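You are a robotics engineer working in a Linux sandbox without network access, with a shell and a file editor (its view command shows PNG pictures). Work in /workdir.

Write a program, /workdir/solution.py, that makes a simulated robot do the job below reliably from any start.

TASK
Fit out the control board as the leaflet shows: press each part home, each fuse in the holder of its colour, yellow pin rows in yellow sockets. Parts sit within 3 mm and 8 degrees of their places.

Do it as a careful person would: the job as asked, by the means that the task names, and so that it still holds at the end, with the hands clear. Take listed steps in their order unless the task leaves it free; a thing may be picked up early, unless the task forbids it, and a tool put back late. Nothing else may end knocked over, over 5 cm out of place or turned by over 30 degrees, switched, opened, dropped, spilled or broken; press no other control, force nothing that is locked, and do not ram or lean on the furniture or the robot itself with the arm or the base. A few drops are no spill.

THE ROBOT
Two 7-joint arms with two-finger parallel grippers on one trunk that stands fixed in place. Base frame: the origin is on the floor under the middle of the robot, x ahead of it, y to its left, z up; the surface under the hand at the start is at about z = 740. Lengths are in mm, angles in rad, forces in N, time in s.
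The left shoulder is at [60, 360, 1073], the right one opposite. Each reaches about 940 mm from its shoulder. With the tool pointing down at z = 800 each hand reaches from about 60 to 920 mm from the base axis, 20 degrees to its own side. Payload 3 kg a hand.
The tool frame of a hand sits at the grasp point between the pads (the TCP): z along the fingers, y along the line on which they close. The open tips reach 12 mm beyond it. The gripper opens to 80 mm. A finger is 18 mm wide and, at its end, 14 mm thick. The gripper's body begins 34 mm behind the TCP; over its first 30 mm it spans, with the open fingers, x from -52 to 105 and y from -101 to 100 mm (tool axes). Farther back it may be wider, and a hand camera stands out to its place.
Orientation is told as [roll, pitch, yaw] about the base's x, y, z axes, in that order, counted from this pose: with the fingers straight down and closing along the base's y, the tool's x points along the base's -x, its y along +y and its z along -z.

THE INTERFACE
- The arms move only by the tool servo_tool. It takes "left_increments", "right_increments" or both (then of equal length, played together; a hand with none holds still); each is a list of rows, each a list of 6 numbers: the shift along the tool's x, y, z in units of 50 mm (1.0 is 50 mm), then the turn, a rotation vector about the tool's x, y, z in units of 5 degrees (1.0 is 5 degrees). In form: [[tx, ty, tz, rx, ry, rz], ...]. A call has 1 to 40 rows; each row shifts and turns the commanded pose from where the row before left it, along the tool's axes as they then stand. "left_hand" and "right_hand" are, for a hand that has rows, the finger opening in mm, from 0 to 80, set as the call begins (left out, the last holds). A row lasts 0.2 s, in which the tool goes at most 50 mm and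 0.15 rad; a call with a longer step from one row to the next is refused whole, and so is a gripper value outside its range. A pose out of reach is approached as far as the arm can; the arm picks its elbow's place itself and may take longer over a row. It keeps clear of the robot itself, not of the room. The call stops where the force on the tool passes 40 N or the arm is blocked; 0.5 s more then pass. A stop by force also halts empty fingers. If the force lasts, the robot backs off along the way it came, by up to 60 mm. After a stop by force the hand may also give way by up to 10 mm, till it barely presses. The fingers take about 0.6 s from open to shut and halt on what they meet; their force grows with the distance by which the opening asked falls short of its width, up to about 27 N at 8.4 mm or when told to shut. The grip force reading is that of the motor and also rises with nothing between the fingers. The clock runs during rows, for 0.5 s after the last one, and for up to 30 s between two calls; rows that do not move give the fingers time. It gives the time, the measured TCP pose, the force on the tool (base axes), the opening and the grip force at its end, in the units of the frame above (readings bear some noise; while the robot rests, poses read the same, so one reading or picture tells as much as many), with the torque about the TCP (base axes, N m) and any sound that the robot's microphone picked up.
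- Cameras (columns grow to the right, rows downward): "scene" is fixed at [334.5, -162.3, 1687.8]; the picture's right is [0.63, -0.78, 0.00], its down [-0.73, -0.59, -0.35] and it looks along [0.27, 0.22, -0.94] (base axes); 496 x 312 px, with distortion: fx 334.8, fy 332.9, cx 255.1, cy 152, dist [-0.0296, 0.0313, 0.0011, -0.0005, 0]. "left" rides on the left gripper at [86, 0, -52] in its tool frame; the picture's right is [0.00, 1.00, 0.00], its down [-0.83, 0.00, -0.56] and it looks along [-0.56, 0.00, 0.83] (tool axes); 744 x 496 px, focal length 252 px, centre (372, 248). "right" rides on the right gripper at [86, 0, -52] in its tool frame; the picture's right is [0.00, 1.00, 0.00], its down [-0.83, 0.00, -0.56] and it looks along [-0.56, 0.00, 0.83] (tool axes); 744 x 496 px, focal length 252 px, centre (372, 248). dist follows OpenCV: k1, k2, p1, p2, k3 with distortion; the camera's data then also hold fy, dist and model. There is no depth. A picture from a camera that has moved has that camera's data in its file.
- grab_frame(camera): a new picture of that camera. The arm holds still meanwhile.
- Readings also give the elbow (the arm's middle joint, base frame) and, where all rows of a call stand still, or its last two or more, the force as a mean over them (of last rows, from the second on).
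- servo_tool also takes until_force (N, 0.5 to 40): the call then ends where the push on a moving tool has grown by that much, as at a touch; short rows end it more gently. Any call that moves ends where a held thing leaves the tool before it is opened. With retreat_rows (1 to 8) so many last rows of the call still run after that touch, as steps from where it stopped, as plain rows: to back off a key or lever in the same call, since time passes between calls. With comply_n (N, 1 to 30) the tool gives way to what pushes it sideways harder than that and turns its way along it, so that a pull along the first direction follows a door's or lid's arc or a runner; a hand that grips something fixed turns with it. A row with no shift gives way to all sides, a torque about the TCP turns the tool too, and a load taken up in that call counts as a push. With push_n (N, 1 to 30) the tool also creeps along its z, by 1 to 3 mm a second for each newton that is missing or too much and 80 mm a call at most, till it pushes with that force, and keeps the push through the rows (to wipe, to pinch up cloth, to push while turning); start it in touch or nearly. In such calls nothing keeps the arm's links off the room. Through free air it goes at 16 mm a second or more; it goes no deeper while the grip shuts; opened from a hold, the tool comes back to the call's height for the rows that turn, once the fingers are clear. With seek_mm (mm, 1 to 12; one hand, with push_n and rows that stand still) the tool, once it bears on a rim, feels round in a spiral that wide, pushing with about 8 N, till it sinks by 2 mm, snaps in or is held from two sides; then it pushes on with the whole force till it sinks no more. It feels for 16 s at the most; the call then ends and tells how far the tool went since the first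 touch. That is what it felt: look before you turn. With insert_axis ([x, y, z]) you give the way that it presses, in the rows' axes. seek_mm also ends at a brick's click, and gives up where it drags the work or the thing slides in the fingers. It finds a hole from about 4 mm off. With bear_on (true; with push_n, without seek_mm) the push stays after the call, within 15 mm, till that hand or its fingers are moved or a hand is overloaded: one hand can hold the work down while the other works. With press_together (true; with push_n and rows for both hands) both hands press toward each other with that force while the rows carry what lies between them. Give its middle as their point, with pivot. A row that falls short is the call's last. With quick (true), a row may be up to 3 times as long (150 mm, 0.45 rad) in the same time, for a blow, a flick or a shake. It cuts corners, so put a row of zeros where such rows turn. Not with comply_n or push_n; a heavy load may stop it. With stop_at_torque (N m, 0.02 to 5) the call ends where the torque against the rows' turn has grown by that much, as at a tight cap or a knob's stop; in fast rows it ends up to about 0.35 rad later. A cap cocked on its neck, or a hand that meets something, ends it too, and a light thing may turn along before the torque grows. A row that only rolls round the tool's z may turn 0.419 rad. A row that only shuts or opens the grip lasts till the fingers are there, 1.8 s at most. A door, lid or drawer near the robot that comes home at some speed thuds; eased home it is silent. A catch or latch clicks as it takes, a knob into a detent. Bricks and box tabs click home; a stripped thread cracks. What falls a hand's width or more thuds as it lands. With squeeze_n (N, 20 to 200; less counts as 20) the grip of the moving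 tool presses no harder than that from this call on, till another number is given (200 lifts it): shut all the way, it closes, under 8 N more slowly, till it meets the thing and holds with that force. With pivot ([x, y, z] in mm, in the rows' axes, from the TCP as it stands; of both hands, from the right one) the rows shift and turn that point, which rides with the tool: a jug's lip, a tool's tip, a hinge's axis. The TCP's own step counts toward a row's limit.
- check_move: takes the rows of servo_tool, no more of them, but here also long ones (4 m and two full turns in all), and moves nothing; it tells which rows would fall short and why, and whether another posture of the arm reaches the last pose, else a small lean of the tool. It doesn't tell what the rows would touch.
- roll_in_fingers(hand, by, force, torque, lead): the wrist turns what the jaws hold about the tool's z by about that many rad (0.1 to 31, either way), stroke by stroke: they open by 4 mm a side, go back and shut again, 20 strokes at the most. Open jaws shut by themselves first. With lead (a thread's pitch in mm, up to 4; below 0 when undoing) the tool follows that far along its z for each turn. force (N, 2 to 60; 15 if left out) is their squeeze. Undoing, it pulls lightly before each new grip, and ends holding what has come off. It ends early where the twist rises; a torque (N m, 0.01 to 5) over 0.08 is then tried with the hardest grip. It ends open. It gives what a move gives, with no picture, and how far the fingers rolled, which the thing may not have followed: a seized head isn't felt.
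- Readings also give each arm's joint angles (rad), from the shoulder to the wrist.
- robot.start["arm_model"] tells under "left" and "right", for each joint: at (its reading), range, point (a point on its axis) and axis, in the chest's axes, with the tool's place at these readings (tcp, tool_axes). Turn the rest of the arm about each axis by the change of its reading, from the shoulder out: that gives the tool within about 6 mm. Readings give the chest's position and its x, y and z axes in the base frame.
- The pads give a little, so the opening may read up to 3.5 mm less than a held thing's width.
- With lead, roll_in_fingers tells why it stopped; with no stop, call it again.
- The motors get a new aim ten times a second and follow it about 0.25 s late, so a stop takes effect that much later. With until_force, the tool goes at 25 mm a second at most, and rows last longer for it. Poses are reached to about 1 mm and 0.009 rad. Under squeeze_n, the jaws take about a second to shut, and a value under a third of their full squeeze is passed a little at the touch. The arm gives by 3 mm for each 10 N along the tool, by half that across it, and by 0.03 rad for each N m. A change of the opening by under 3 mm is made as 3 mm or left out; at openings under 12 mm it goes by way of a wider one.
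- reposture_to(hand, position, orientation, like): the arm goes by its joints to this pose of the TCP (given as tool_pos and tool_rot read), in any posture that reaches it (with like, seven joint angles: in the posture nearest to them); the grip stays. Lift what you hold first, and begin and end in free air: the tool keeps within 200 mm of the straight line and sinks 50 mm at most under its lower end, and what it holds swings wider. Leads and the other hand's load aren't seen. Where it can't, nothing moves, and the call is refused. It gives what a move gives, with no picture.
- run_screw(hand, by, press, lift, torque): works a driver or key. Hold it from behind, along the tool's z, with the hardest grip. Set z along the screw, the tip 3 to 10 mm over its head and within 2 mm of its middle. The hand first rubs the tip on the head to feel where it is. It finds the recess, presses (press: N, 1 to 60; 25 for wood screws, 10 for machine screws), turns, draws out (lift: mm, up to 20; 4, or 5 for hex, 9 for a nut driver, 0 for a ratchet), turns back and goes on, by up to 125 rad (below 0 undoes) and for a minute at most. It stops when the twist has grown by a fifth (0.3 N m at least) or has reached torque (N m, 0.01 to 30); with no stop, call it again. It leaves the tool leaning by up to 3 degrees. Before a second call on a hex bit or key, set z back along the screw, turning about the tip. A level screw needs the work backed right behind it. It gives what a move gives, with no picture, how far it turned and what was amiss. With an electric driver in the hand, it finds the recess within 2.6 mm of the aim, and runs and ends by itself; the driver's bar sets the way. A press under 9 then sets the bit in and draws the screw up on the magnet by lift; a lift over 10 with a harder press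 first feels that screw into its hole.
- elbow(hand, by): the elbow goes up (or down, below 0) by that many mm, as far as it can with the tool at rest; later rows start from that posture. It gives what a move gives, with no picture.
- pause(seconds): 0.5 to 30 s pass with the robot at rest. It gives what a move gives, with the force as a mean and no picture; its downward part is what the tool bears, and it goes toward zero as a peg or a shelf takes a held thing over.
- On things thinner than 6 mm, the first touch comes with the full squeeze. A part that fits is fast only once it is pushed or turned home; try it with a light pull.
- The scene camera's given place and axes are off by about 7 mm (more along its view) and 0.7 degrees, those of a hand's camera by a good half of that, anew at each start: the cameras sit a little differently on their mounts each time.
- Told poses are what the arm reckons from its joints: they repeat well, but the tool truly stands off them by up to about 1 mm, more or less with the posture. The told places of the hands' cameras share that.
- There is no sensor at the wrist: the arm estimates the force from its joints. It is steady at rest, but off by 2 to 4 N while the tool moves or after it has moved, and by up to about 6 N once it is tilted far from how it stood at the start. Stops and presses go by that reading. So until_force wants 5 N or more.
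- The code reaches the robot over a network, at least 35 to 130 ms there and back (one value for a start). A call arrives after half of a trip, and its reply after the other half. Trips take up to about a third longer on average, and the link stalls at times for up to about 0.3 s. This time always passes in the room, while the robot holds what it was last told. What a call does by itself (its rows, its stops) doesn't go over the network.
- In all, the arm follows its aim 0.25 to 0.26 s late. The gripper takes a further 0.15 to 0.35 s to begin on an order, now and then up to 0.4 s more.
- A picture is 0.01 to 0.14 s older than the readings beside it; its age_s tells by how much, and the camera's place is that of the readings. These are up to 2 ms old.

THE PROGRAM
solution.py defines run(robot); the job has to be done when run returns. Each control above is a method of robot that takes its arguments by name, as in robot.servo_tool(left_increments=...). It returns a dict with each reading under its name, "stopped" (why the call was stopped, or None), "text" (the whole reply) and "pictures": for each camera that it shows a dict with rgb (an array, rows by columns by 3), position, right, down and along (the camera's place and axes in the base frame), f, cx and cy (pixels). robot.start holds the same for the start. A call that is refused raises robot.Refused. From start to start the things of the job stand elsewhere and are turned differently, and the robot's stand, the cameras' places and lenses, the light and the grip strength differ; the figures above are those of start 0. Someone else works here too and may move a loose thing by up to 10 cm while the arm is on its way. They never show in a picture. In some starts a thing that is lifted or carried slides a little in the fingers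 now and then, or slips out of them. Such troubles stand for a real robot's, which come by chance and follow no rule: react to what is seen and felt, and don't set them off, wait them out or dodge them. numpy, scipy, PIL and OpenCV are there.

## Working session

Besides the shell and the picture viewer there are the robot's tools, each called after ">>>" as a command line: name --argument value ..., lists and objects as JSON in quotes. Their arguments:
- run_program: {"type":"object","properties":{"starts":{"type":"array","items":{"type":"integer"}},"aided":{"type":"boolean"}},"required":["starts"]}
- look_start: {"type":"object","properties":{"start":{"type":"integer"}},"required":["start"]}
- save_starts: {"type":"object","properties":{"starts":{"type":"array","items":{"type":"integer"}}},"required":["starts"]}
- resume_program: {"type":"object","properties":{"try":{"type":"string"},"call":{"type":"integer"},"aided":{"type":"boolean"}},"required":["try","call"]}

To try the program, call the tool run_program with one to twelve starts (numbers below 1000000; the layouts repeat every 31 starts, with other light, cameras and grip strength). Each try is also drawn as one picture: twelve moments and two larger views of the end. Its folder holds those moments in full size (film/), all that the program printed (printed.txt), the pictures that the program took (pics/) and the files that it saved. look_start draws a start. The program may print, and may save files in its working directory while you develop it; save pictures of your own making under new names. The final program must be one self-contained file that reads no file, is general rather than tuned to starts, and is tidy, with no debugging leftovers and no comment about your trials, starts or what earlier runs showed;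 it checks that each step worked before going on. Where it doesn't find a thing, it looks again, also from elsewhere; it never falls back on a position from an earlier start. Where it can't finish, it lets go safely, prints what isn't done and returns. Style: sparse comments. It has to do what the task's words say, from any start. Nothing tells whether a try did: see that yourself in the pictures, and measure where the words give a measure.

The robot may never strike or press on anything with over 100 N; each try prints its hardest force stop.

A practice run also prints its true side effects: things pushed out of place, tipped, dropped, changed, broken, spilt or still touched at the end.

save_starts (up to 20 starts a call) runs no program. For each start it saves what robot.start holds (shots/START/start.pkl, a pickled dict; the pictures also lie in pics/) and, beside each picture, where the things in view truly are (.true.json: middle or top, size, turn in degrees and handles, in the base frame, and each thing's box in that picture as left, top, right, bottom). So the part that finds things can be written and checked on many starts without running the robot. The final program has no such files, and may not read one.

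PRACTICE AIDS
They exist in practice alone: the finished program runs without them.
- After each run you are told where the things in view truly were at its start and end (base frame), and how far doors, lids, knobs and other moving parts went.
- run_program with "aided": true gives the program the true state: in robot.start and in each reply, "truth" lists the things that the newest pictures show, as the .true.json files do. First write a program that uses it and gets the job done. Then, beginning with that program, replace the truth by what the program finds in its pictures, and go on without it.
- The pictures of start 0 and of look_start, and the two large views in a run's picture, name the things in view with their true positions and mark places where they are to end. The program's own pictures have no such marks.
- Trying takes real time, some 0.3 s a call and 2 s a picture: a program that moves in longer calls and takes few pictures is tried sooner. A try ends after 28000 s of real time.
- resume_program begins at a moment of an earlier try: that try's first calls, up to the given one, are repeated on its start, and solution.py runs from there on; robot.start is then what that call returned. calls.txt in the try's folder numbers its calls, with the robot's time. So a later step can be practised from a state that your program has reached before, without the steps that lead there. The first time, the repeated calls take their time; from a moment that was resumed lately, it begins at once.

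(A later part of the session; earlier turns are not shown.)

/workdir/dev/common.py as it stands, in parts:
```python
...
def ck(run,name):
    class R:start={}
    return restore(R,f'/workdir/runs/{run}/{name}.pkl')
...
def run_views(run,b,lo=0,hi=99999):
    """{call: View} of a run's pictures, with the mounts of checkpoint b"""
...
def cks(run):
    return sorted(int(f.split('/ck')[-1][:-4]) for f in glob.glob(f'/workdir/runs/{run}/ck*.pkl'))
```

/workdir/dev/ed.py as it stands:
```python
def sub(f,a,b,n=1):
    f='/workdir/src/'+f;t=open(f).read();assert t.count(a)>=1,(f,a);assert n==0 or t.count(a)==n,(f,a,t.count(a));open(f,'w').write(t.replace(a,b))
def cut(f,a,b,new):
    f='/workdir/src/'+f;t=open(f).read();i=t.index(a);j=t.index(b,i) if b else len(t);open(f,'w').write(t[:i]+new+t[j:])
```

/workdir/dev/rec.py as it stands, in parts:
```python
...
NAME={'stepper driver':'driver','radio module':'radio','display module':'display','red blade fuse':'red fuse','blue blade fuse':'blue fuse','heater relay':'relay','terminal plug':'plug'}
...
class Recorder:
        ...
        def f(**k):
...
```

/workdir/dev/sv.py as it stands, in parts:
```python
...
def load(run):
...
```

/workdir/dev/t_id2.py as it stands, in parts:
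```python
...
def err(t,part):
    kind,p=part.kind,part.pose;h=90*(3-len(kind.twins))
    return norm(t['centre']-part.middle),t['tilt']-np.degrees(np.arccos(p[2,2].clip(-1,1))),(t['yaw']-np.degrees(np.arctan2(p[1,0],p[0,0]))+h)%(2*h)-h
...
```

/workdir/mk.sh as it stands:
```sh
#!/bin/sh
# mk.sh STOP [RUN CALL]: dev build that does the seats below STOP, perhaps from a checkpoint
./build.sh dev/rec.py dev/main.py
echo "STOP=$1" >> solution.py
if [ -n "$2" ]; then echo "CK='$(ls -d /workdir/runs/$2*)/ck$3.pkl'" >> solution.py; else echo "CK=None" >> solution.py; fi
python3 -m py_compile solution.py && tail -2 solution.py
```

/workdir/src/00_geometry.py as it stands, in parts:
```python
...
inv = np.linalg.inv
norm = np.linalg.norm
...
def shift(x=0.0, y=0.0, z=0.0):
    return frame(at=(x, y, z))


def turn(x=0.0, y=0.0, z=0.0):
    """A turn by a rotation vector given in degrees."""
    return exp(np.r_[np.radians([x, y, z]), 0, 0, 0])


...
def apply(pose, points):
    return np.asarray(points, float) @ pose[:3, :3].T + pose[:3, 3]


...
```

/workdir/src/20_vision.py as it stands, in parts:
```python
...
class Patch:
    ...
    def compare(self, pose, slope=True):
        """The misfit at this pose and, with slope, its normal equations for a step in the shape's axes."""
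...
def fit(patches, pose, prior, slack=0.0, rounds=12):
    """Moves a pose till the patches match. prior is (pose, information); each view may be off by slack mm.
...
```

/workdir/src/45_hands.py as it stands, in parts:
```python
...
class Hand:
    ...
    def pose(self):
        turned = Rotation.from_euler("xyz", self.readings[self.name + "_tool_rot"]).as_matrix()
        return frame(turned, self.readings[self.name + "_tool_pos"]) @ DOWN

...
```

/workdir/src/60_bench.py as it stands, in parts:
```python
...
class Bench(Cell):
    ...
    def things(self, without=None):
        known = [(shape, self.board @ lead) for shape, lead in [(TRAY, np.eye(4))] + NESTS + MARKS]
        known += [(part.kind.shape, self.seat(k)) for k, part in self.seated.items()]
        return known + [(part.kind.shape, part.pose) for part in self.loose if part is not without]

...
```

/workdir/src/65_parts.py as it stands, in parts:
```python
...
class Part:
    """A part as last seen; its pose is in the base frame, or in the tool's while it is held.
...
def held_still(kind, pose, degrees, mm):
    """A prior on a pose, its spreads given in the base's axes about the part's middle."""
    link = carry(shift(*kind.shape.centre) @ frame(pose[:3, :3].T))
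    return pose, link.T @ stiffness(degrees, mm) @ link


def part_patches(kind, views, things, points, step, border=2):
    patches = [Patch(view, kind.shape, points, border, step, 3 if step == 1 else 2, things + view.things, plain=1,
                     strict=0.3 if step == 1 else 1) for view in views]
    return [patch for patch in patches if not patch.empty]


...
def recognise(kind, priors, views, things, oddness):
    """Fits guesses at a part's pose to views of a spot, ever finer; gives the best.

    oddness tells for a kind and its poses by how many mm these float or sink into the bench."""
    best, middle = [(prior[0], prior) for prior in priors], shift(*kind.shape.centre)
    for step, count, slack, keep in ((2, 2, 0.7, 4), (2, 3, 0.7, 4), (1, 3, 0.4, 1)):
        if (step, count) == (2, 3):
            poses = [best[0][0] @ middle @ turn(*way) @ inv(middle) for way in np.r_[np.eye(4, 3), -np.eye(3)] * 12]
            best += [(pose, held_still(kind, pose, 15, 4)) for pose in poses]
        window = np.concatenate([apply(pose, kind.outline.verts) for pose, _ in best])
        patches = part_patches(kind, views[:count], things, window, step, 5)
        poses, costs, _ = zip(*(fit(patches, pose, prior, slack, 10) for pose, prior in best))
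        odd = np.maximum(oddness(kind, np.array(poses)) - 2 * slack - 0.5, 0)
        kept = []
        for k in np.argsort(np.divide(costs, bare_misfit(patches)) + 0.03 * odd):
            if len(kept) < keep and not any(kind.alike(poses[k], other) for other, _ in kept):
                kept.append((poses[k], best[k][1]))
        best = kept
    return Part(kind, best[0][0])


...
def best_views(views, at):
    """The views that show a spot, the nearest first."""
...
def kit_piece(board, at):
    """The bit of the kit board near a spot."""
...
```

```bash
cd /workdir && export OMP_NUM_THREADS=1 && cat > /tmp/g2.py <<'E'
exec(open('/workdir/dev/t_id2.py').read().split('def one')[0])
run='032_start3';n0,n1=cks(run)[:2];b=ck(run,f'ck{n1}');vs=list(run_views(run,b,n0,n1).values());loose=b.loose
T=[t for f in glob.glob(f'/workdir/shots/3/pics/*.true.json') for t in json.load(open(f))['things'] if t['name'] in NAME]
old=[p for p in loose if p.kind.name=='driver'][2];t=min(T,key=lambda t:norm(t['centre']-old.middle));at=old.middle;b.loose=[p for p in loose if p is not old]
views=best_views(vs,at)[:3];things=b.things()+kit_piece(b.board,at);kind=old.kind
print(t['centre']-old.middle,[(v.pose[:3,3]-at).round() for v in views])
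ps=part_patches(kind,views,things,apply(old.pose,kind.shape.verts),1,8)
for d in [(0,0,0),t['centre']-old.middle]+list(np.r_[np.eye(3),-np.eye(3)]*1.2):
    p=shift(*d)@old.pose;q,c,_=fit(ps,p,held_still(kind,p,15,4),0.4,10);print(np.round(d,1),round(c),[round(x.compare(q,False)[0]) for x in ps],(apply(q,kind.shape.centre)-t['centre']).round(1),np.round(err(t,Part(kind,q)),1))
for x in ps:
    best=min(((fit([x],shift(*d)@old.pose,held_still(kind,shift(*d)@old.pose,1,1),0,10)) for d in np.r_[np.eye(3),-np.eye(3)]*1.2),key=lambda f:f[1]);print(round(best[1]),(apply(best[0],kind.shape.centre)-t['centre']).round(1))
E
python3 /tmp/g2.py
```

```text
[ 1.12  0.24 -0.67] [array([17., 40., 81.]), array([-28.,  -3., 106.]), array([-32.,  32., 106.])]
[0 0 0] 18568 [14349, 3225, 4434] [-1.2  0.1  1.4] [ 1.8 -0.8  2.3]
[ 1.1  0.2 -0.7] 11498 [8455, 3255, 3347] [-0.2  0.1 -0.6] [ 0.6 -0.3 -0.9]
[1.2 0.  0. ] 12887 [8132, 5334, 4659] [-0.1 -0.3 -0.2] [ 0.4 -0.5 -1. ]
[0.  1.2 0. ] 19192 [13270, 3151, 3371] [-0.7  0.4  0.2] [ 0.9 -0.3 -0.4]
[0.  0.  1.2] 16664 [13883, 4783, 4244] [-1.3 -0.3  0.6] [ 1.5 -0.8  0.4]
[-1.2 -0.  -0. ] 25978 [15120, 5807, 4060] [-2.1 -0.8 -0.1] [ 2.3 -0.9 -0.9]
[-0.  -1.2 -0. ] 17266 [11698, 4908, 3814] [-1.9 -1.5 -0.5] [ 2.5 -0.3  0.4]
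[-0.  -0.  -1.2] 12194 [11275, 3511, 3799] [-0.7 -0.1 -0.2] [ 0.7 -0.5 -1. ]
5698 [-0.1  0.  -0.2]
2681 [-0.6  0.2 -0. ]
3444 [-0.8  0.5  0.5]
```

```bash
cd /workdir && export OMP_NUM_THREADS=1 && python3 - <<'E'
exec(open('/workdir/dev/ed.py').read())
cut('65_parts.py','    best, middle = [(prior[0]','        window = np.concatenate([apply(pose, kind.outline.verts) for pose, _ in best])','''    best, middle = [(prior[0], prior) for prior in priors], shift(*kind.shape.centre)
    ways = np.r_[np.eye(3), -np.eye(3)]
    tips = [middle @ turn(*12 * way) @ inv(middle) for way in ways] + [np.eye(4)]
    for step, count, slack, keep, jogs in ((2, 2, 0.7, 4, []), (2, 3, 0.7, 4, tips),
                                           (1, 3, 0.4, 1, [shift(*1.2 * way) for way in ways])):
        best += [(best[0][0] @ jog, held_still(kind, best[0][0] @ jog, 15, 4)) for jog in jogs]
''')
E
python3 /tmp/g.py | grep driver; ./mk.sh 12
```

```text
driver [ 0.9 -1.6 -1.2] 11697 [3774, 4302, 4089] [4999, 5133, 4909] [0.19 0.21]
driver [0.5 0.5 2.4] 10206 [6109, 4027, 2842] [8539, 5993, 4218] [0.69 0.38]
driver [ 0.8 -0.4 -0.4] 14740 [13549, 3144, 3773] [11760, 6128, 3945] [0.48 0.27]
driver [ 0.5 -1.3  0.1] 7096 [1284, 2619, 3441] [3658, 5917, 6777] [0.76 0.59]
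STOP=12
CK=None
```

>>> run_program --starts '[0,3,6,17,1,2,4,8,9,11]' --aided true

```text
start 0: the program ran to its end; ended at 3852 s after 1900 calls; force stops 0; side effects: none; picture: runs/035_start0/film.png
truly, at the start (base frame, mm): stepper driver middle [733.0, 238.0, 750.0], turned 35.0 degrees; stepper driver middle [711.0, -18.0, 761.0], turned -130.0 degrees; stepper driver middle [741.0, 278.0, 747.0], turned 27.0 degrees; stepper driver middle [700.0, 106.0, 761.0], turned -142.0 degrees; radio module middle [683.0, 392.0, 747.0], turned -38.0 degrees; display module middle [646.0, 199.0, 762.0], turned 84.0 degrees; red blade fuse middle [724.0, -58.0, 742.0], turned 121.0 degrees; blue blade fuse middle [541.0, -142.0, 756.0], turned 109.0 degrees; heater relay middle [574.0, -187.0, 762.0], turned 134.0 degrees; terminal plug middle [658.0, -234.0, 746.0], turned 108.0 degrees; terminal plug middle [496.0, 189.0, 760.0], turned -176.0 degrees; terminal plug middle [510.0, -238.0, 746.0], turned 33.0 degrees; teal t-shirt middle [592.0, -433.0, 784.0], its own corners (two of the hem, then the upper outer ends) [[601.0, -527.0, 743.0], [573.0, -423.0, 742.0], [721.0, -514.0, 752.0], [533.0, -502.0, 741.0]], the middle of its top edge [625.0, -323.0, 745.0], 12% lying open; control board middle [605.0, 60.0, 765.0], turned -90.0 degrees; control kit board middle [605.0, 60.0, 753.0], turned -90.0 degrees
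truly, at the end (base frame, mm): stepper driver middle [636.0, 34.0, 780.0], turned -90.0 degrees; stepper driver middle [636.0, 121.0, 780.0], turned -91.0 degrees; stepper driver middle [636.0, 92.0, 780.0], turned -91.0 degrees; stepper driver middle [626.0, 78.0, 782.0], turned -143.0 degrees; radio module middle [634.0, 1.0, 775.0], turned -91.0 degrees; display module middle [582.0, 7.0, 776.0], turned -90.0 degrees; red blade fuse middle [602.0, 82.0, 779.0], turned -90.0 degrees; blue blade fuse middle [541.0, -142.0, 756.0], turned 109.0 degrees; heater relay middle [602.0, 119.0, 785.0], turned -90.0 degrees; terminal plug middle [567.0, 65.0, 778.0], turned -92.0 degrees; terminal plug middle [567.0, 94.0, 778.0], turned -91.0 degrees; terminal plug middle [567.0, 123.0, 778.0], turned -91.0 degrees; control board middle [605.0, 61.0, 765.0], turned -90.0 degrees; control kit board middle [605.0, 60.0, 753.0], turned -90.0 degrees; controller leaflet middle [891.0, 83.0, 873.0], turned -90.0 degrees; teal t-shirt middle [592.0, -433.0, 784.0], its own corners (two of the hem, then the upper outer ends) [[601.0, -527.0, 743.0], [573.0, -423.0, 742.0], [721.0, -514.0, 752.0], [533.0, -502.0, 741.0]], the middle of its top edge [625.0, -323.0, 745.0], 12% lying open
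driver: the driver slipped out at [463. 156. 869.]
driver: the part does not go in
driver: the driver slipped out at [629.  64. 812.]
driver: the part cannot be brought to its seat
driver: the part cannot be brought to its seat
driver: the part cannot be brought to its seat
driver: the part cannot be brought to its seat
driver: the part cannot be brought to its seat
driver: the part cannot be brought to its seat
driver: the part cannot be brought to its seat
driver: the part cannot be brought to its seat
driver: the part cannot be brought to its seat
driver: the part cannot be brought to its seat
blue fuse: the blue fuse is not to be had at [ 542. -143.  756.]
blue fuse: the blue fuse is not to be had at [ 541. -142.  756.]
blue fuse: the blue fuse is not to be had at [ 541. -143.  756.]
blue fuse: the blue fuse is not to be had at [ 541. -142.  756.]
blue fuse: the blue fuse is not to be had at [ 541. -142.  756.]
blue fuse: the blue fuse is not to be had at [ 540. -143.  756.]
blue fuse: the blue fuse is not to be had at [ 541. -142.  756.]
blue fuse: the blue fuse is not to be had at [ 541. -142.  756.]
blue fuse: the blue fuse is not to be had at [ 540. -142.  756.]
blue fuse: the blue fuse is not to be had at [ 541. -142.  756.]
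blue fuse: the blue fuse is not to be had at [ 541. -142.  756.]
blue fuse: the blue fuse is not to be had at [ 540. -143.  756.]
relay: it is not plain how the part is held
driver: the driver is not to be had at [627.  79. 784.]
driver: the driver is not to be had at [499. -78. 748.]
driver: the driver is not to be had at [486. -90. 750.]
capped
undone [2, 6]

start 3: the program ran to its end; ended at 2662 s after 1289 calls; force stops 0; side effects: none; picture: runs/035_start3/film.png
truly, at the start (base frame, mm): stepper driver middle [713.0, 263.0, 761.0], turned -44.0 degrees; stepper driver middle [838.0, 33.0, 750.0], turned -2.0 degrees; stepper driver middle [855.0, 273.0, 747.0], turned 59.0 degrees; stepper driver middle [727.0, 223.0, 761.0], turned -174.0 degrees; radio module middle [775.0, 259.0, 763.0], turned 173.0 degrees; display module middle [805.0, 16.0, 761.0], turned 80.0 degrees; red blade fuse middle [833.0, -144.0, 742.0], turned -170.0 degrees; blue blade fuse middle [651.0, -192.0, 756.0], turned 5.0 degrees; heater relay middle [598.0, 72.0, 762.0], turned -149.0 degrees; terminal plug middle [765.0, -227.0, 760.0], turned 135.0 degrees; terminal plug middle [743.0, -283.0, 746.0], turned 159.0 degrees; terminal plug middle [597.0, -110.0, 760.0], turned 154.0 degrees; control board middle [705.0, 10.0, 765.0], turned -90.0 degrees; control kit board middle [705.0, 10.0, 753.0], turned -90.0 degrees; teal t-shirt middle [692.0, -483.0, 784.0], its own corners (two of the hem, then the upper outer ends) [[700.0, -577.0, 743.0], [673.0, -473.0, 742.0], [821.0, -564.0, 752.0], [633.0, -552.0, 741.0]], the middle of its top edge [725.0, -373.0, 745.0], 12% lying open
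truly, at the end (base frame, mm): stepper driver middle [736.0, 70.0, 779.0], turned -90.0 degrees; stepper driver middle [838.0, 33.0, 750.0], turned -2.0 degrees; stepper driver middle [737.0, 12.0, 780.0], turned -90.0 degrees; stepper driver middle [737.0, 41.0, 780.0], turned -89.0 degrees; radio module middle [735.0, -50.0, 775.0], turned -89.0 degrees; display module middle [683.0, -44.0, 776.0], turned -89.0 degrees; red blade fuse middle [833.0, -144.0, 742.0], turned -170.0 degrees; blue blade fuse middle [702.0, -3.0, 779.0], turned -90.0 degrees; heater relay middle [702.0, 67.0, 785.0], turned -89.0 degrees; terminal plug middle [667.0, 71.0, 778.0], turned -91.0 degrees; terminal plug middle [667.0, 14.0, 778.0], turned -90.0 degrees; terminal plug middle [666.0, 42.0, 778.0], turned -91.0 degrees; teal t-shirt middle [692.0, -483.0, 784.0], its own corners (two of the hem, then the upper outer ends) [[700.0, -577.0, 743.0], [673.0, -473.0, 742.0], [821.0, -564.0, 752.0], [633.0, -552.0, 741.0]], the middle of its top edge [725.0, -373.0, 745.0], 12% lying open
is not to be had at [ 834. -144.  743.]
red fuse: the red fuse is not to be had at [ 834. -143.  743.]
red fuse: the red fuse is not to be had at [ 834. -144.  743.]
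red fuse: the red fuse is not to be had at [ 834. -144.  743.]
red fuse: the red fuse is not to be had at [ 834. -144.  743.]
blue fuse: the blue fuse is not to be had at [ 652. -192.  757.]
blue fuse: the blue fuse is not to be had at [ 652. -192.  757.]
blue fuse: the blue fuse is not to be had at [ 652. -191.  757.]
blue fuse: the blue fuse is not to be had at [ 652. -192.  757.]
blue fuse: the blue fuse is not to be had at [ 652. -192.  757.]
blue fuse: the blue fuse is not to be had at [ 652. -191.  757.]
blue fuse: the blue fuse is not to be had at [ 652. -192.  757.]
blue fuse: the blue fuse is not to be had at [ 652. -192.  757.]
blue fuse: the blue fuse is not to be had at [ 652. -191.  757.]
blue fuse: the blue fuse is not to be had at [ 652. -192.  757.]
blue fuse: the blue fuse is not to be had at [ 652. -192.  757.]
blue fuse: the blue fuse is not to be had at [ 652. -191.  757.]
plug: the other hand cannot take the part
driver: the driver is not to be had at [838.  33. 750.]
driver: the driver is not to be had at [838.  33. 750.]
driver: the driver is not to be had at [838.  33. 750.]
driver: the driver is not to be had at [838.  33. 750.]
driver: the driver is not to be had at [839.  33. 750.]
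driver: the driver is not to be had at [838.  33. 750.]
driver: the driver is not to be had at [838.  32. 750.]
driver: the driver is not to be had at [838.  33. 750.]
driver: the driver is not to be had at [838.  33. 750.]
driver: the driver is not to be had at [838.  33. 750.]
driver: the driver is not to be had at [838.  33. 750.]
red fuse: the red fuse is not to be had at [ 834. -144.  743.]
red fuse: the red fuse is not to be had at [ 833. -144.  743.]
red fuse: the red fuse is not to be had at [ 834. -143.  743.]
red fuse: the red fuse is not to be had at [ 834. -144.  743.]
red fuse: the red fuse is not to be had at [ 833. -144.  743.]
red fuse: the red fuse is not to be had at [ 834. -143.  743.]
red fuse: the red fuse is not to be had at [ 834. -144.  743.]
red fuse: the red fuse is not to be had at [ 833. -144.  743.]
red fuse: the red fuse is not to be had at [ 834. -143.  743.]
red fuse: the red fuse is not to be had at [ 834. -144.  743.]
red fuse: the red fuse is not to be had at [ 833. -144.  743.]
red fuse: the red fuse is not to be had at [ 834. -143.  743.]
undone [3, 5]

start 6: the program ran to its end; ended at 3365 s after 1855 calls; force stops 0; side effects: none; picture: runs/035_start6/film.png
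truly, at the start (base frame, mm): stepper driver middle [756.0, 136.0, 761.0], turned -31.0 degrees; stepper driver middle [675.0, 197.0, 747.0], turned 147.0 degrees; stepper driver middle [808.0, 60.0, 747.0], turned -75.0 degrees; stepper driver middle [752.0, 226.0, 747.0], turned 160.0 degrees; radio module middle [813.0, -99.0, 747.0], turned 42.0 degrees; display module middle [762.0, -144.0, 754.0], turned -166.0 degrees; red blade fuse middle [786.0, -195.0, 742.0], turned 113.0 degrees; blue blade fuse middle [567.0, -173.0, 756.0], turned 114.0 degrees; heater relay middle [551.0, -62.0, 762.0], turned -109.0 degrees; terminal plug middle [572.0, 71.0, 760.0], turned -132.0 degrees; terminal plug middle [678.0, -398.0, 746.0], turned 7.0 degrees; terminal plug middle [722.0, -373.0, 746.0], turned 53.0 degrees; control board middle [655.0, -90.0, 765.0], turned -90.0 degrees; control kit board middle [655.0, -90.0, 753.0], turned -90.0 degrees; controller leaflet middle [939.0, -71.0, 873.0], turned -89.0 degrees; teal t-shirt middle [642.0, -583.0, 784.0], its own corners (two of the hem, then the upper outer ends) [[651.0, -677.0, 743.0], [623.0, -573.0, 742.0], [771.0, -664.0, 752.0], [583.0, -652.0, 741.0]], the middle of its top edge [675.0, -473.0, 745.0], 12% lying open
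truly, at the end (base frame, mm): stepper driver middle [684.0, -30.0, 779.0], turned -90.0 degrees; stepper driver middle [675.0, 197.0, 747.0], turned 147.0 degrees; stepper driver middle [826.0, 33.0, 747.0], turned 111.0 degrees; stepper driver middle [684.0, -59.0, 779.0], turned -90.0 degrees; radio module middle [681.0, -149.0, 776.0], turned -90.0 degrees; display module middle [630.0, -143.0, 776.0], turned -91.0 degrees; red blade fuse middle [649.0, -68.0, 779.0], turned 90.0 degrees; blue blade fuse middle [649.0, -101.0, 779.0], turned 90.0 degrees; heater relay middle [649.0, -31.0, 785.0], turned -91.0 degrees; terminal plug middle [614.0, -27.0, 778.0], turned -89.0 degrees; terminal plug middle [614.0, -56.0, 778.0], turned -89.0 degrees; terminal plug middle [614.0, -85.0, 778.0], turned -90.0 degrees; teal t-shirt middle [642.0, -583.0, 784.0], its own corners (two of the hem, then the upper outer ends) [[651.0, -677.0, 743.0], [623.0, -573.0, 742.0], [771.0, -664.0, 752.0], [583.0, -652.0, 741.0]], the middle of its top edge [675.0, -473.0, 745.0], 12% lying open; control board middle [652.0, -89.0, 765.0], turned -90.0 degrees; control kit board middle [652.0, -90.0, 753.0], turned -90.0 degrees
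 not to be had at [827.  33. 747.]
driver: the driver is not to be had at [675. 197. 747.]
driver: the driver is not to be had at [826.  33. 747.]
driver: the driver is not to be had at [675. 198. 747.]
driver: the driver is not to be had at [827.  32. 747.]
driver: the driver is not to be had at [675. 197. 747.]
driver: the driver is not to be had at [675. 197. 747.]
driver: the driver is not to be had at [675. 197. 747.]
driver: the driver is not to be had at [675. 197. 747.]
driver: the driver is not to be had at [675. 197. 747.]
driver: the driver is not to be had at [675. 197. 747.]
driver: the driver is not to be had at [675. 197. 747.]
driver: the driver is not to be had at [675. 197. 747.]
driver: the driver is not to be had at [675. 197. 747.]
driver: the driver is not to be had at [675. 197. 747.]
driver: the driver is not to be had at [675. 197. 747.]
driver: the driver is not to be had at [675. 197. 747.]
display: the right arm refused: 34.0 is not a number from 1 to 30
display: the right arm refused: 34.0 is not a number from 1 to 30
display: the right arm refused: 34.0 is not a number from 1 to 30
display: the right arm refused: 34.0 is not a number from 1 to 30
display: the right arm refused: 34.0 is not a number from 1 to 30
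display: the right arm refused: 34.0 is not a number from 1 to 30
display: the right arm refused: 34.0 is not a number from 1 to 30
display: the right arm refused: 34.0 is not a number from 1 to 30
display: the right arm refused: 34.0 is not a number from 1 to 30
display: the right arm refused: 34.0 is not a number from 1 to 30
display: the right arm refused: 34.0 is not a number from 1 to 30
display: the right arm refused: 34.0 is not a number from 1 to 30
plug: the right arm refused: 34.0 is not a number from 1 to 30
plug: the right arm refused: 34.0 is not a number from 1 to 30
plug: the right arm refused: 34.0 is not a number from 1 to 30
plug: the right arm refused: 34.0 is not a number from 1 to 30
plug: the right arm refused: 34.0 is not a number from 1 to 30
plug: the right arm refused: 34.0 is not a number from 1 to 30
plug: the right arm refused: 34.0 is not a number from 1 to 30
plug: the right arm refused: 34.0 is not a number from 1 to 30
plug: the right arm refused: 34.0 is not a number from 1 to 30
plug: the right arm refused: 34.0 is not a number from 1 to 30
plug: the right arm refused: 34.0 is not a number from 1 to 30
plug: the right arm refused: 34.0 is not a number from 1 to 30
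undone [2, 3, 8, 11]

start 17: the program ran to its end; ended at 2025 s after 1154 calls; force stops 1, the hardest at 40 N; side effects: none; picture: runs/035_start17/film.png
truly, at the start (base frame, mm): stepper driver middle [849.0, 189.0, 747.0], turned 43.0 degrees; stepper driver middle [809.0, 160.0, 761.0], turned -163.0 degrees; stepper driver middle [728.0, 242.0, 751.0], turned 93.0 degrees; stepper driver middle [722.0, -175.0, 761.0], turned -168.0 degrees; radio module middle [859.0, -200.0, 747.0], turned -153.0 degrees; display module middle [805.0, -89.0, 761.0], turned 88.0 degrees; red blade fuse middle [790.0, -26.0, 756.0], turned -93.0 degrees; blue blade fuse middle [791.0, -266.0, 756.0], turned 65.0 degrees; heater relay middle [617.0, -264.0, 762.0], turned -72.0 degrees; terminal plug middle [727.0, -349.0, 746.0], turned 108.0 degrees; terminal plug middle [640.0, 105.0, 760.0], turned -10.0 degrees; terminal plug middle [556.0, -357.0, 748.0], turned -15.0 degrees; teal t-shirt middle [692.0, -533.0, 784.0], its own corners (two of the hem, then the upper outer ends) [[701.0, -627.0, 743.0], [673.0, -523.0, 742.0], [821.0, -614.0, 752.0], [633.0, -602.0, 741.0]], the middle of its top edge [725.0, -423.0, 745.0], 12% lying open; control board middle [705.0, -40.0, 765.0], turned -90.0 degrees; control kit board middle [705.0, -40.0, 753.0], turned -90.0 degrees
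truly, at the end (base frame, mm): stepper driver middle [737.0, -67.0, 779.0], turned -90.0 degrees; stepper driver middle [737.0, -38.0, 780.0], turned -90.0 degrees; stepper driver middle [737.0, 20.0, 780.0], turned -90.0 degrees; stepper driver middle [737.0, -9.0, 779.0], turned -90.0 degrees; radio module middle [735.0, -100.0, 776.0], turned -89.0 degrees; display module middle [683.0, -94.0, 776.0], turned -89.0 degrees; red blade fuse middle [702.0, -19.0, 779.0], turned -90.0 degrees; blue blade fuse middle [579.0, 42.0, 742.0], turned 53.0 degrees; heater relay middle [702.0, 18.0, 785.0], turned -90.0 degrees; terminal plug middle [667.0, -36.0, 778.0], turned -89.0 degrees; terminal plug middle [667.0, 22.0, 778.0], turned -90.0 degrees; terminal plug middle [667.0, -6.0, 778.0], turned -89.0 degrees; teal t-shirt middle [692.0, -533.0, 784.0], its own corners (two of the hem, then the upper outer ends) [[701.0, -627.0, 743.0], [673.0, -523.0, 742.0], [821.0, -614.0, 752.0], [633.0, -602.0, 741.0]], the middle of its top edge [725.0, -423.0, 745.0], 12% lying open
driver: the driver slipped out at [506. -30. 824.]
blue fuse: the blue fuse slipped out at [556.  30. 811.]
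blue fuse: the blue fuse is not to be had at [579.  42. 742.]
blue fuse: the blue fuse is not to be had at [579.  42. 742.]
blue fuse: the blue fuse is not to be had at [579.  42. 742.]
blue fuse: the blue fuse is not to be had at [579.  42. 742.]
blue fuse: the blue fuse is not to be had at [580.  42. 742.]
blue fuse: the blue fuse is not to be had at [580.  42. 742.]
blue fuse: the blue fuse is not to be had at [580.  42. 742.]
blue fuse: the blue fuse is not to be had at [579.  42. 742.]
blue fuse: the blue fuse is not to be had at [580.  42. 742.]
blue fuse: the blue fuse is not to be had at [580.  42. 742.]
blue fuse: the blue fuse is not to be had at [579.  42. 742.]
blue fuse: the blue fuse is not to be had at [580.  42. 742.]
blue fuse: the blue fuse is not to be had at [579.  42. 742.]
blue fuse: the blue fuse is not to be had at [580.  42. 742.]
blue fuse: the blue fuse is not to be had at [580.  42. 742.]
blue fuse: the blue fuse is not to be had at [579.  42. 742.]
blue fuse: the blue fuse is not to be had at [580.  42. 742.]
blue fuse: the blue fuse is not to be had at [579.  42. 742.]
blue fuse: the blue fuse is not to be had at [580.  42. 742.]
blue fuse: the blue fuse is not to be had at [580.  42. 742.]
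blue fuse: the blue fuse is not to be had at [580.  42. 742.]
blue fuse: the blue fuse is not to be had at [580.  42. 742.]
undone [6]

start 1: the program ran to its end; ended at 1830 s after 1105 calls; force stops 0; side effects: none; picture: runs/035_start1/film.png
truly, at the start (base frame, mm): stepper driver middle [727.0, 151.0, 748.0], turned -173.0 degrees; stepper driver middle [730.0, -127.0, 751.0], turned -10.0 degrees; stepper driver middle [752.0, 77.0, 747.0], turned 73.0 degrees; stepper driver middle [743.0, 16.0, 747.0], turned 130.0 degrees; radio module middle [622.0, 160.0, 762.0], turned 180.0 degrees; display module middle [600.0, 45.0, 765.0], turned -90.0 degrees; red blade fuse middle [683.0, -54.0, 756.0], turned 59.0 degrees; blue blade fuse middle [531.0, -414.0, 742.0], turned 151.0 degrees; heater relay middle [457.0, -61.0, 751.0], turned -5.0 degrees; terminal plug middle [527.0, -202.0, 760.0], turned -95.0 degrees; terminal plug middle [639.0, -283.0, 760.0], turned 69.0 degrees; terminal plug middle [493.0, -396.0, 746.0], turned 144.0 degrees; control board middle [605.0, -90.0, 765.0], turned -90.0 degrees; controller leaflet middle [860.0, -183.0, 873.0], turned -88.0 degrees; control kit board middle [605.0, -90.0, 753.0], turned -90.0 degrees; teal t-shirt middle [592.0, -583.0, 784.0], its own corners (two of the hem, then the upper outer ends) [[601.0, -677.0, 743.0], [573.0, -573.0, 742.0], [721.0, -664.0, 752.0], [533.0, -652.0, 741.0]], the middle of its top edge [625.0, -473.0, 745.0], 12% lying open
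truly, at the end (base frame, mm): stepper driver middle [634.0, -89.0, 779.0], turned -90.0 degrees; stepper driver middle [635.0, -31.0, 779.0], turned -90.0 degrees; stepper driver middle [634.0, -60.0, 779.0], turned -90.0 degrees; stepper driver middle [634.0, -118.0, 779.0], turned -90.0 degrees; radio module middle [632.0, -151.0, 776.0], turned -90.0 degrees; display module middle [580.0, -144.0, 776.0], turned -90.0 degrees; red blade fuse middle [599.0, -69.0, 779.0], turned 90.0 degrees; blue blade fuse middle [599.0, -102.0, 779.0], turned -90.0 degrees; heater relay middle [600.0, -33.0, 785.0], turned -90.0 degrees; terminal plug middle [564.0, -86.0, 778.0], turned -89.0 degrees; terminal plug middle [565.0, -28.0, 778.0], turned -91.0 degrees; terminal plug middle [564.0, -57.0, 778.0], turned -92.0 degrees; teal t-shirt middle [592.0, -583.0, 784.0], its own corners (two of the hem, then the upper outer ends) [[601.0, -677.0, 743.0], [573.0, -573.0, 742.0], [721.0, -664.0, 752.0], [533.0, -652.0, 741.0]], the middle of its top edge [625.0, -473.0, 745.0], 12% lying open; control board middle [602.0, -90.0, 765.0], turned -90.0 degrees; control kit board middle [603.0, -90.0, 753.0], turned -90.0 degrees
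radio: the radio is not to be had at [621. 159. 760.]
red fuse: the red fuse is not to be had at [682. -55. 756.]
blue fuse: the part does not go in
plug: the plug is not to be had at [ 636. -285.  759.]
plug: the other hand cannot take the part
plug: the part cannot be brought to its seat
undone []

start 2: the program ran to its end; ended at 1667 s after 889 calls; force stops 0; side effects: none; picture: runs/035_start2/film.png
truly, at the start (base frame, mm): stepper driver middle [744.0, 181.0, 761.0], turned -77.0 degrees; stepper driver middle [760.0, 137.0, 761.0], turned 153.0 degrees; stepper driver middle [648.0, 220.0, 761.0], turned 157.0 degrees; stepper driver middle [678.0, 329.0, 747.0], turned -97.0 degrees; radio module middle [754.0, 43.0, 761.0], turned 103.0 degrees; display module middle [763.0, 251.0, 754.0], turned 8.0 degrees; red blade fuse middle [791.0, 89.0, 742.0], turned 74.0 degrees; blue blade fuse middle [653.0, -194.0, 756.0], turned 152.0 degrees; heater relay middle [725.0, -274.0, 748.0], turned -66.0 degrees; terminal plug middle [694.0, -269.0, 752.0], turned -17.0 degrees; terminal plug middle [673.0, -305.0, 746.0], turned -37.0 degrees; terminal plug middle [748.0, -231.0, 760.0], turned 66.0 degrees; teal t-shirt middle [642.0, -483.0, 784.0], its own corners (two of the hem, then the upper outer ends) [[650.0, -577.0, 743.0], [623.0, -473.0, 742.0], [771.0, -564.0, 752.0], [583.0, -552.0, 741.0]], the middle of its top edge [675.0, -373.0, 745.0], 12% lying open; control board middle [655.0, 10.0, 765.0], turned -90.0 degrees; control kit board middle [655.0, 10.0, 753.0], turned -90.0 degrees
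truly, at the end (base frame, mm): stepper driver middle [686.0, 12.0, 779.0], turned -90.0 degrees; stepper driver middle [686.0, 41.0, 779.0], turned -89.0 degrees; stepper driver middle [686.0, -17.0, 779.0], turned -90.0 degrees; stepper driver middle [686.0, 70.0, 779.0], turned -90.0 degrees; radio module middle [684.0, -50.0, 776.0], turned -89.0 degrees; display module middle [632.0, -44.0, 776.0], turned -90.0 degrees; red blade fuse middle [652.0, 31.0, 779.0], turned 90.0 degrees; blue blade fuse middle [652.0, -1.0, 780.0], turned 90.0 degrees; heater relay middle [652.0, 68.0, 785.0], turned -89.0 degrees; terminal plug middle [616.0, 15.0, 778.0], turned -89.0 degrees; terminal plug middle [616.0, 44.0, 778.0], turned -89.0 degrees; terminal plug middle [617.0, 72.0, 778.0], turned -89.0 degrees; teal t-shirt middle [642.0, -483.0, 784.0], its own corners (two of the hem, then the upper outer ends) [[650.0, -577.0, 743.0], [623.0, -473.0, 742.0], [771.0, -564.0, 752.0], [583.0, -552.0, 741.0]], the middle of its top edge [675.0, -373.0, 745.0], 12% lying open
undone []

start 4: the program ran to its end; ended at 4741 s after 2573 calls; force stops 0; side effects: cb driver2 on the floor; cb fuse red is still touched; picture: runs/035_start4/film.png
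truly, at the start (base frame, mm): stepper driver middle [788.0, 169.0, 761.0], turned -67.0 degrees; stepper driver middle [787.0, -39.0, 761.0], turned -155.0 degrees; stepper driver middle [871.0, 258.0, 747.0], turned 60.0 degrees; stepper driver middle [739.0, 178.0, 761.0], turned 145.0 degrees; radio module middle [862.0, 14.0, 747.0], turned 103.0 degrees; display module middle [810.0, 95.0, 761.0], turned -94.0 degrees; red blade fuse middle [838.0, -163.0, 742.0], turned -14.0 degrees; blue blade fuse middle [652.0, -193.0, 756.0], turned -13.0 degrees; heater relay middle [609.0, -301.0, 762.0], turned 107.0 degrees; terminal plug middle [811.0, -232.0, 760.0], turned 108.0 degrees; terminal plug middle [706.0, -295.0, 760.0], turned 162.0 degrees; terminal plug middle [622.0, -225.0, 760.0], turned 93.0 degrees; control board middle [705.0, -40.0, 765.0], turned -90.0 degrees; control kit board middle [705.0, -40.0, 753.0], turned -90.0 degrees; teal t-shirt middle [692.0, -533.0, 784.0], its own corners (two of the hem, then the upper outer ends) [[700.0, -627.0, 743.0], [673.0, -523.0, 742.0], [821.0, -614.0, 752.0], [633.0, -602.0, 741.0]], the middle of its top edge [725.0, -423.0, 745.0], 12% lying open
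truly, at the end (base frame, mm): stepper driver middle [736.0, 20.0, 780.0], turned -90.0 degrees; stepper driver middle [737.0, -38.0, 780.0], turned -90.0 degrees; stepper driver middle [736.0, -9.0, 780.0], turned -89.0 degrees; radio module middle [734.0, -100.0, 775.0], turned -90.0 degrees; display module middle [810.0, 95.0, 761.0], turned -94.0 degrees; red blade fuse middle [518.0, 14.0, 848.0], turned 1.0 degrees; blue blade fuse middle [652.0, -192.0, 756.0], turned -13.0 degrees; heater relay middle [609.0, -301.0, 762.0], turned 107.0 degrees; terminal plug middle [706.0, -295.0, 760.0], turned 162.0 degrees; terminal plug middle [622.0, -225.0, 760.0], turned 93.0 degrees; control board middle [705.0, -40.0, 765.0], turned -90.0 degrees; control kit board middle [705.0, -40.0, 753.0], turned -90.0 degrees; teal t-shirt middle [692.0, -533.0, 784.0], its own corners (two of the hem, then the upper outer ends) [[700.0, -627.0, 743.0], [673.0, -523.0, 742.0], [821.0, -614.0, 752.0], [633.0, -602.0, 741.0]], the middle of its top edge [725.0, -423.0, 745.0], 12% lying open
driver: the driver is not to be had at [788. 168. 761.]
driver: the driver slipped out at [483.  88. 793.]
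driver: the driver is not to be had at [788. -39. 761.]
driver: the driver slipped out at [492. -21. 848.]
driver: the driver slipped out at [466.  41. 847.]
radio: the part does not go in
red fuse: the red fuse is not to be had at [ 838. -163.  742.]
red fuse: the red fuse is not to be had at [ 838. -164.  742.]
red fuse: the hands find no place to meet
capped
undone [3, 5, 6, 7, 8, 9, 10, 11]

start 8: the program ran to its end; ended at 2105 s after 1261 calls; force stops 3, the hardest at 50 N; side effects: none; picture: runs/035_start8/film.png
truly, at the start (base frame, mm): stepper driver middle [682.0, 214.0, 747.0], turned 164.0 degrees; stepper driver middle [646.0, 195.0, 750.0], turned 66.0 degrees; stepper driver middle [662.0, 116.0, 761.0], turned 50.0 degrees; stepper driver middle [744.0, 107.0, 751.0], turned 38.0 degrees; radio module middle [707.0, -68.0, 761.0], turned -33.0 degrees; display module middle [738.0, 13.0, 747.0], turned -14.0 degrees; red blade fuse middle [689.0, -242.0, 756.0], turned 47.0 degrees; blue blade fuse middle [669.0, -348.0, 756.0], turned -172.0 degrees; heater relay middle [509.0, -314.0, 762.0], turned 117.0 degrees; terminal plug middle [579.0, -316.0, 760.0], turned 52.0 degrees; terminal plug middle [499.0, -209.0, 760.0], turned -26.0 degrees; terminal plug middle [673.0, -389.0, 746.0], turned 102.0 degrees; teal t-shirt middle [592.0, -583.0, 784.0], its own corners (two of the hem, then the upper outer ends) [[600.0, -677.0, 743.0], [573.0, -573.0, 742.0], [721.0, -664.0, 752.0], [533.0, -652.0, 741.0]], the middle of its top edge [625.0, -473.0, 745.0], 12% lying open; control board middle [605.0, -90.0, 765.0], turned -90.0 degrees; control kit board middle [605.0, -90.0, 753.0], turned -90.0 degrees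; controller leaflet middle [857.0, -41.0, 873.0], turned -89.0 degrees
truly, at the end (base frame, mm): stepper driver middle [636.0, -59.0, 779.0], turned -90.0 degrees; stepper driver middle [636.0, -88.0, 780.0], turned -89.0 degrees; stepper driver middle [636.0, -117.0, 779.0], turned -89.0 degrees; stepper driver middle [636.0, -30.0, 779.0], turned -89.0 degrees; radio module middle [634.0, -150.0, 775.0], turned -90.0 degrees; display module middle [582.0, -144.0, 776.0], turned -90.0 degrees; red blade fuse middle [601.0, -69.0, 779.0], turned 90.0 degrees; blue blade fuse middle [601.0, -102.0, 779.0], turned 90.0 degrees; heater relay middle [601.0, -32.0, 785.0], turned -89.0 degrees; terminal plug middle [566.0, -86.0, 778.0], turned -90.0 degrees; terminal plug middle [566.0, -57.0, 778.0], turned -91.0 degrees; terminal plug middle [566.0, -28.0, 778.0], turned -89.0 degrees; teal t-shirt middle [592.0, -583.0, 784.0], its own corners (two of the hem, then the upper outer ends) [[600.0, -677.0, 743.0], [573.0, -573.0, 742.0], [721.0, -664.0, 752.0], [533.0, -652.0, 741.0]], the middle of its top edge [625.0, -473.0, 745.0], 12% lying open; control board middle [604.0, -90.0, 765.0], turned -90.0 degrees; control kit board middle [604.0, -90.0, 753.0], turned -90.0 degrees
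radio: the radio is not to be had at [706. -69. 761.]
red fuse: the hands find no place to meet
red fuse: the part does not go in
blue fuse: the blue fuse slipped out at [487.  93. 848.]
plug: the part does not go in
plug: the plug slipped out at [487.  91. 844.]
undone []

start 9: the program ran to its end; ended at 1761 s after 1025 calls; force stops 0; side effects: none; picture: runs/035_start9/film.png
truly, at the start (base frame, mm): stepper driver middle [709.0, 62.0, 761.0], turned 55.0 degrees; stepper driver middle [636.0, 137.0, 761.0], turned -141.0 degrees; stepper driver middle [742.0, 175.0, 747.0], turned 3.0 degrees; stepper driver middle [755.0, 232.0, 747.0], turned -3.0 degrees; radio module middle [744.0, -41.0, 747.0], turned 34.0 degrees; display module middle [639.0, 106.0, 762.0], turned 21.0 degrees; red blade fuse middle [646.0, -175.0, 756.0], turned 44.0 degrees; blue blade fuse middle [601.0, -253.0, 756.0], turned 51.0 degrees; heater relay middle [468.0, -285.0, 748.0], turned 62.0 degrees; terminal plug middle [500.0, -43.0, 760.0], turned 140.0 degrees; terminal plug middle [591.0, -292.0, 760.0], turned -55.0 degrees; terminal plug middle [451.0, -125.0, 746.0], turned -2.0 degrees; teal t-shirt middle [592.0, -533.0, 784.0], its own corners (two of the hem, then the upper outer ends) [[600.0, -627.0, 743.0], [573.0, -523.0, 742.0], [721.0, -614.0, 752.0], [533.0, -602.0, 741.0]], the middle of its top edge [625.0, -423.0, 745.0], 12% lying open; control board middle [605.0, -40.0, 765.0], turned -90.0 degrees; control kit board middle [605.0, -40.0, 753.0], turned -90.0 degrees; controller leaflet middle [887.0, -46.0, 873.0], turned -94.0 degrees
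truly, at the end (base frame, mm): stepper driver middle [636.0, 21.0, 779.0], turned -90.0 degrees; stepper driver middle [636.0, -66.0, 779.0], turned -90.0 degrees; stepper driver middle [636.0, -37.0, 779.0], turned -90.0 degrees; stepper driver middle [636.0, -8.0, 779.0], turned -90.0 degrees; radio module middle [633.0, -99.0, 776.0], turned -90.0 degrees; display module middle [582.0, -93.0, 776.0], turned -90.0 degrees; red blade fuse middle [601.0, -18.0, 779.0], turned 90.0 degrees; blue blade fuse middle [601.0, -51.0, 779.0], turned 90.0 degrees; heater relay middle [601.0, 19.0, 785.0], turned -91.0 degrees; terminal plug middle [566.0, -6.0, 778.0], turned -92.0 degrees; terminal plug middle [566.0, -35.0, 778.0], turned -92.0 degrees; terminal plug middle [566.0, 23.0, 778.0], turned -90.0 degrees; teal t-shirt middle [592.0, -533.0, 784.0], its own corners (two of the hem, then the upper outer ends) [[600.0, -627.0, 743.0], [573.0, -523.0, 742.0], [721.0, -614.0, 752.0], [533.0, -602.0, 741.0]], the middle of its top edge [625.0, -423.0, 745.0], 12% lying open; control board middle [604.0, -39.0, 765.0], turned -90.0 degrees; control kit board middle [604.0, -40.0, 753.0], turned -90.0 degrees
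driver: the driver slipped out at [482.  40. 816.]
display: the display slipped out at [639. 106. 796.]
display: the display slipped out at [393. -60. 838.]
display: the display slipped out at [429. -34. 856.]
undone []

start 11: the program ran to its end; ended at 1845 s after 1025 calls; force stops 0; side effects: none; picture: runs/035_start11/film.png
truly, at the start (base frame, mm): stepper driver middle [697.0, 216.0, 761.0], turned 57.0 degrees; stepper driver middle [765.0, 135.0, 747.0], turned 14.0 degrees; stepper driver middle [747.0, 78.0, 747.0], turned -52.0 degrees; stepper driver middle [761.0, 13.0, 747.0], turned -43.0 degrees; radio module middle [642.0, 119.0, 761.0], turned 88.0 degrees; display module middle [623.0, 186.0, 762.0], turned 46.0 degrees; red blade fuse middle [595.0, -169.0, 756.0], turned 153.0 degrees; blue blade fuse middle [607.0, -306.0, 756.0], turned 92.0 degrees; heater relay middle [481.0, -150.0, 756.0], turned -81.0 degrees; terminal plug middle [521.0, 164.0, 760.0], turned -88.0 degrees; terminal plug middle [486.0, -333.0, 746.0], turned 93.0 degrees; terminal plug middle [713.0, -261.0, 760.0], turned 149.0 degrees; control board middle [605.0, -40.0, 765.0], turned -90.0 degrees; control kit board middle [605.0, -40.0, 753.0], turned -90.0 degrees; controller leaflet middle [873.0, 10.0, 873.0], turned -90.0 degrees; teal t-shirt middle [592.0, -533.0, 784.0], its own corners (two of the hem, then the upper outer ends) [[600.0, -627.0, 743.0], [573.0, -523.0, 742.0], [721.0, -614.0, 752.0], [533.0, -602.0, 741.0]], the middle of its top edge [625.0, -423.0, 745.0], 12% lying open
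truly, at the end (base frame, mm): stepper driver middle [635.0, 19.0, 779.0], turned -91.0 degrees; stepper driver middle [634.0, -10.0, 779.0], turned -90.0 degrees; stepper driver middle [634.0, -39.0, 780.0], turned -91.0 degrees; stepper driver middle [634.0, -68.0, 779.0], turned -90.0 degrees; radio module middle [631.0, -101.0, 778.0], turned -91.0 degrees; display module middle [580.0, -95.0, 776.0], turned -91.0 degrees; red blade fuse middle [599.0, -20.0, 779.0], turned 89.0 degrees; blue blade fuse middle [599.0, -53.0, 779.0], turned 89.0 degrees; heater relay middle [600.0, 17.0, 785.0], turned -91.0 degrees; terminal plug middle [565.0, -8.0, 778.0], turned -91.0 degrees; terminal plug middle [565.0, 21.0, 778.0], turned -92.0 degrees; terminal plug middle [564.0, -37.0, 778.0], turned -92.0 degrees; teal t-shirt middle [592.0, -533.0, 784.0], its own corners (two of the hem, then the upper outer ends) [[600.0, -627.0, 743.0], [573.0, -523.0, 742.0], [721.0, -614.0, 752.0], [533.0, -602.0, 741.0]], the middle of its top edge [625.0, -423.0, 745.0], 12% lying open; control board middle [602.0, -41.0, 765.0], turned -91.0 degrees; control kit board middle [603.0, -41.0, 753.0], turned -91.0 degrees
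radio: the radio slipped out at [640.  80. 795.]
radio: the radio slipped out at [640.  81. 796.]
radio: the right arm refused: 34.0 is not a number from 1 to 30
radio: the right arm refused: 34.0 is not a number from 1 to 30
radio: the right arm refused: 34.0 is not a number from 1 to 30
radio: the right arm refused: 34.0 is not a number from 1 to 30
radio: the right arm refused: 34.0 is not a number from 1 to 30
radio: the right arm refused: 34.0 is not a number from 1 to 30
radio: the right arm refused: 34.0 is not a number from 1 to 30
radio: the right arm refused: 34.0 is not a number from 1 to 30
radio: the right arm refused: 34.0 is not a number from 1 to 30
radio: the right arm refused: 34.0 is not a number from 1 to 30
radio: the part cannot be pressed
radio: the part cannot be pressed
radio: the part cannot be pressed
radio: the part cannot be pressed
radio: the part cannot be pressed
radio: the part cannot be pressed
radio: the part cannot be pressed
radio: the part cannot be pressed
radio: the part cannot be pressed
radio: the part cannot be pressed
radio: the part cannot be pressed
radio: the part cannot be pressed
undone [4]
```

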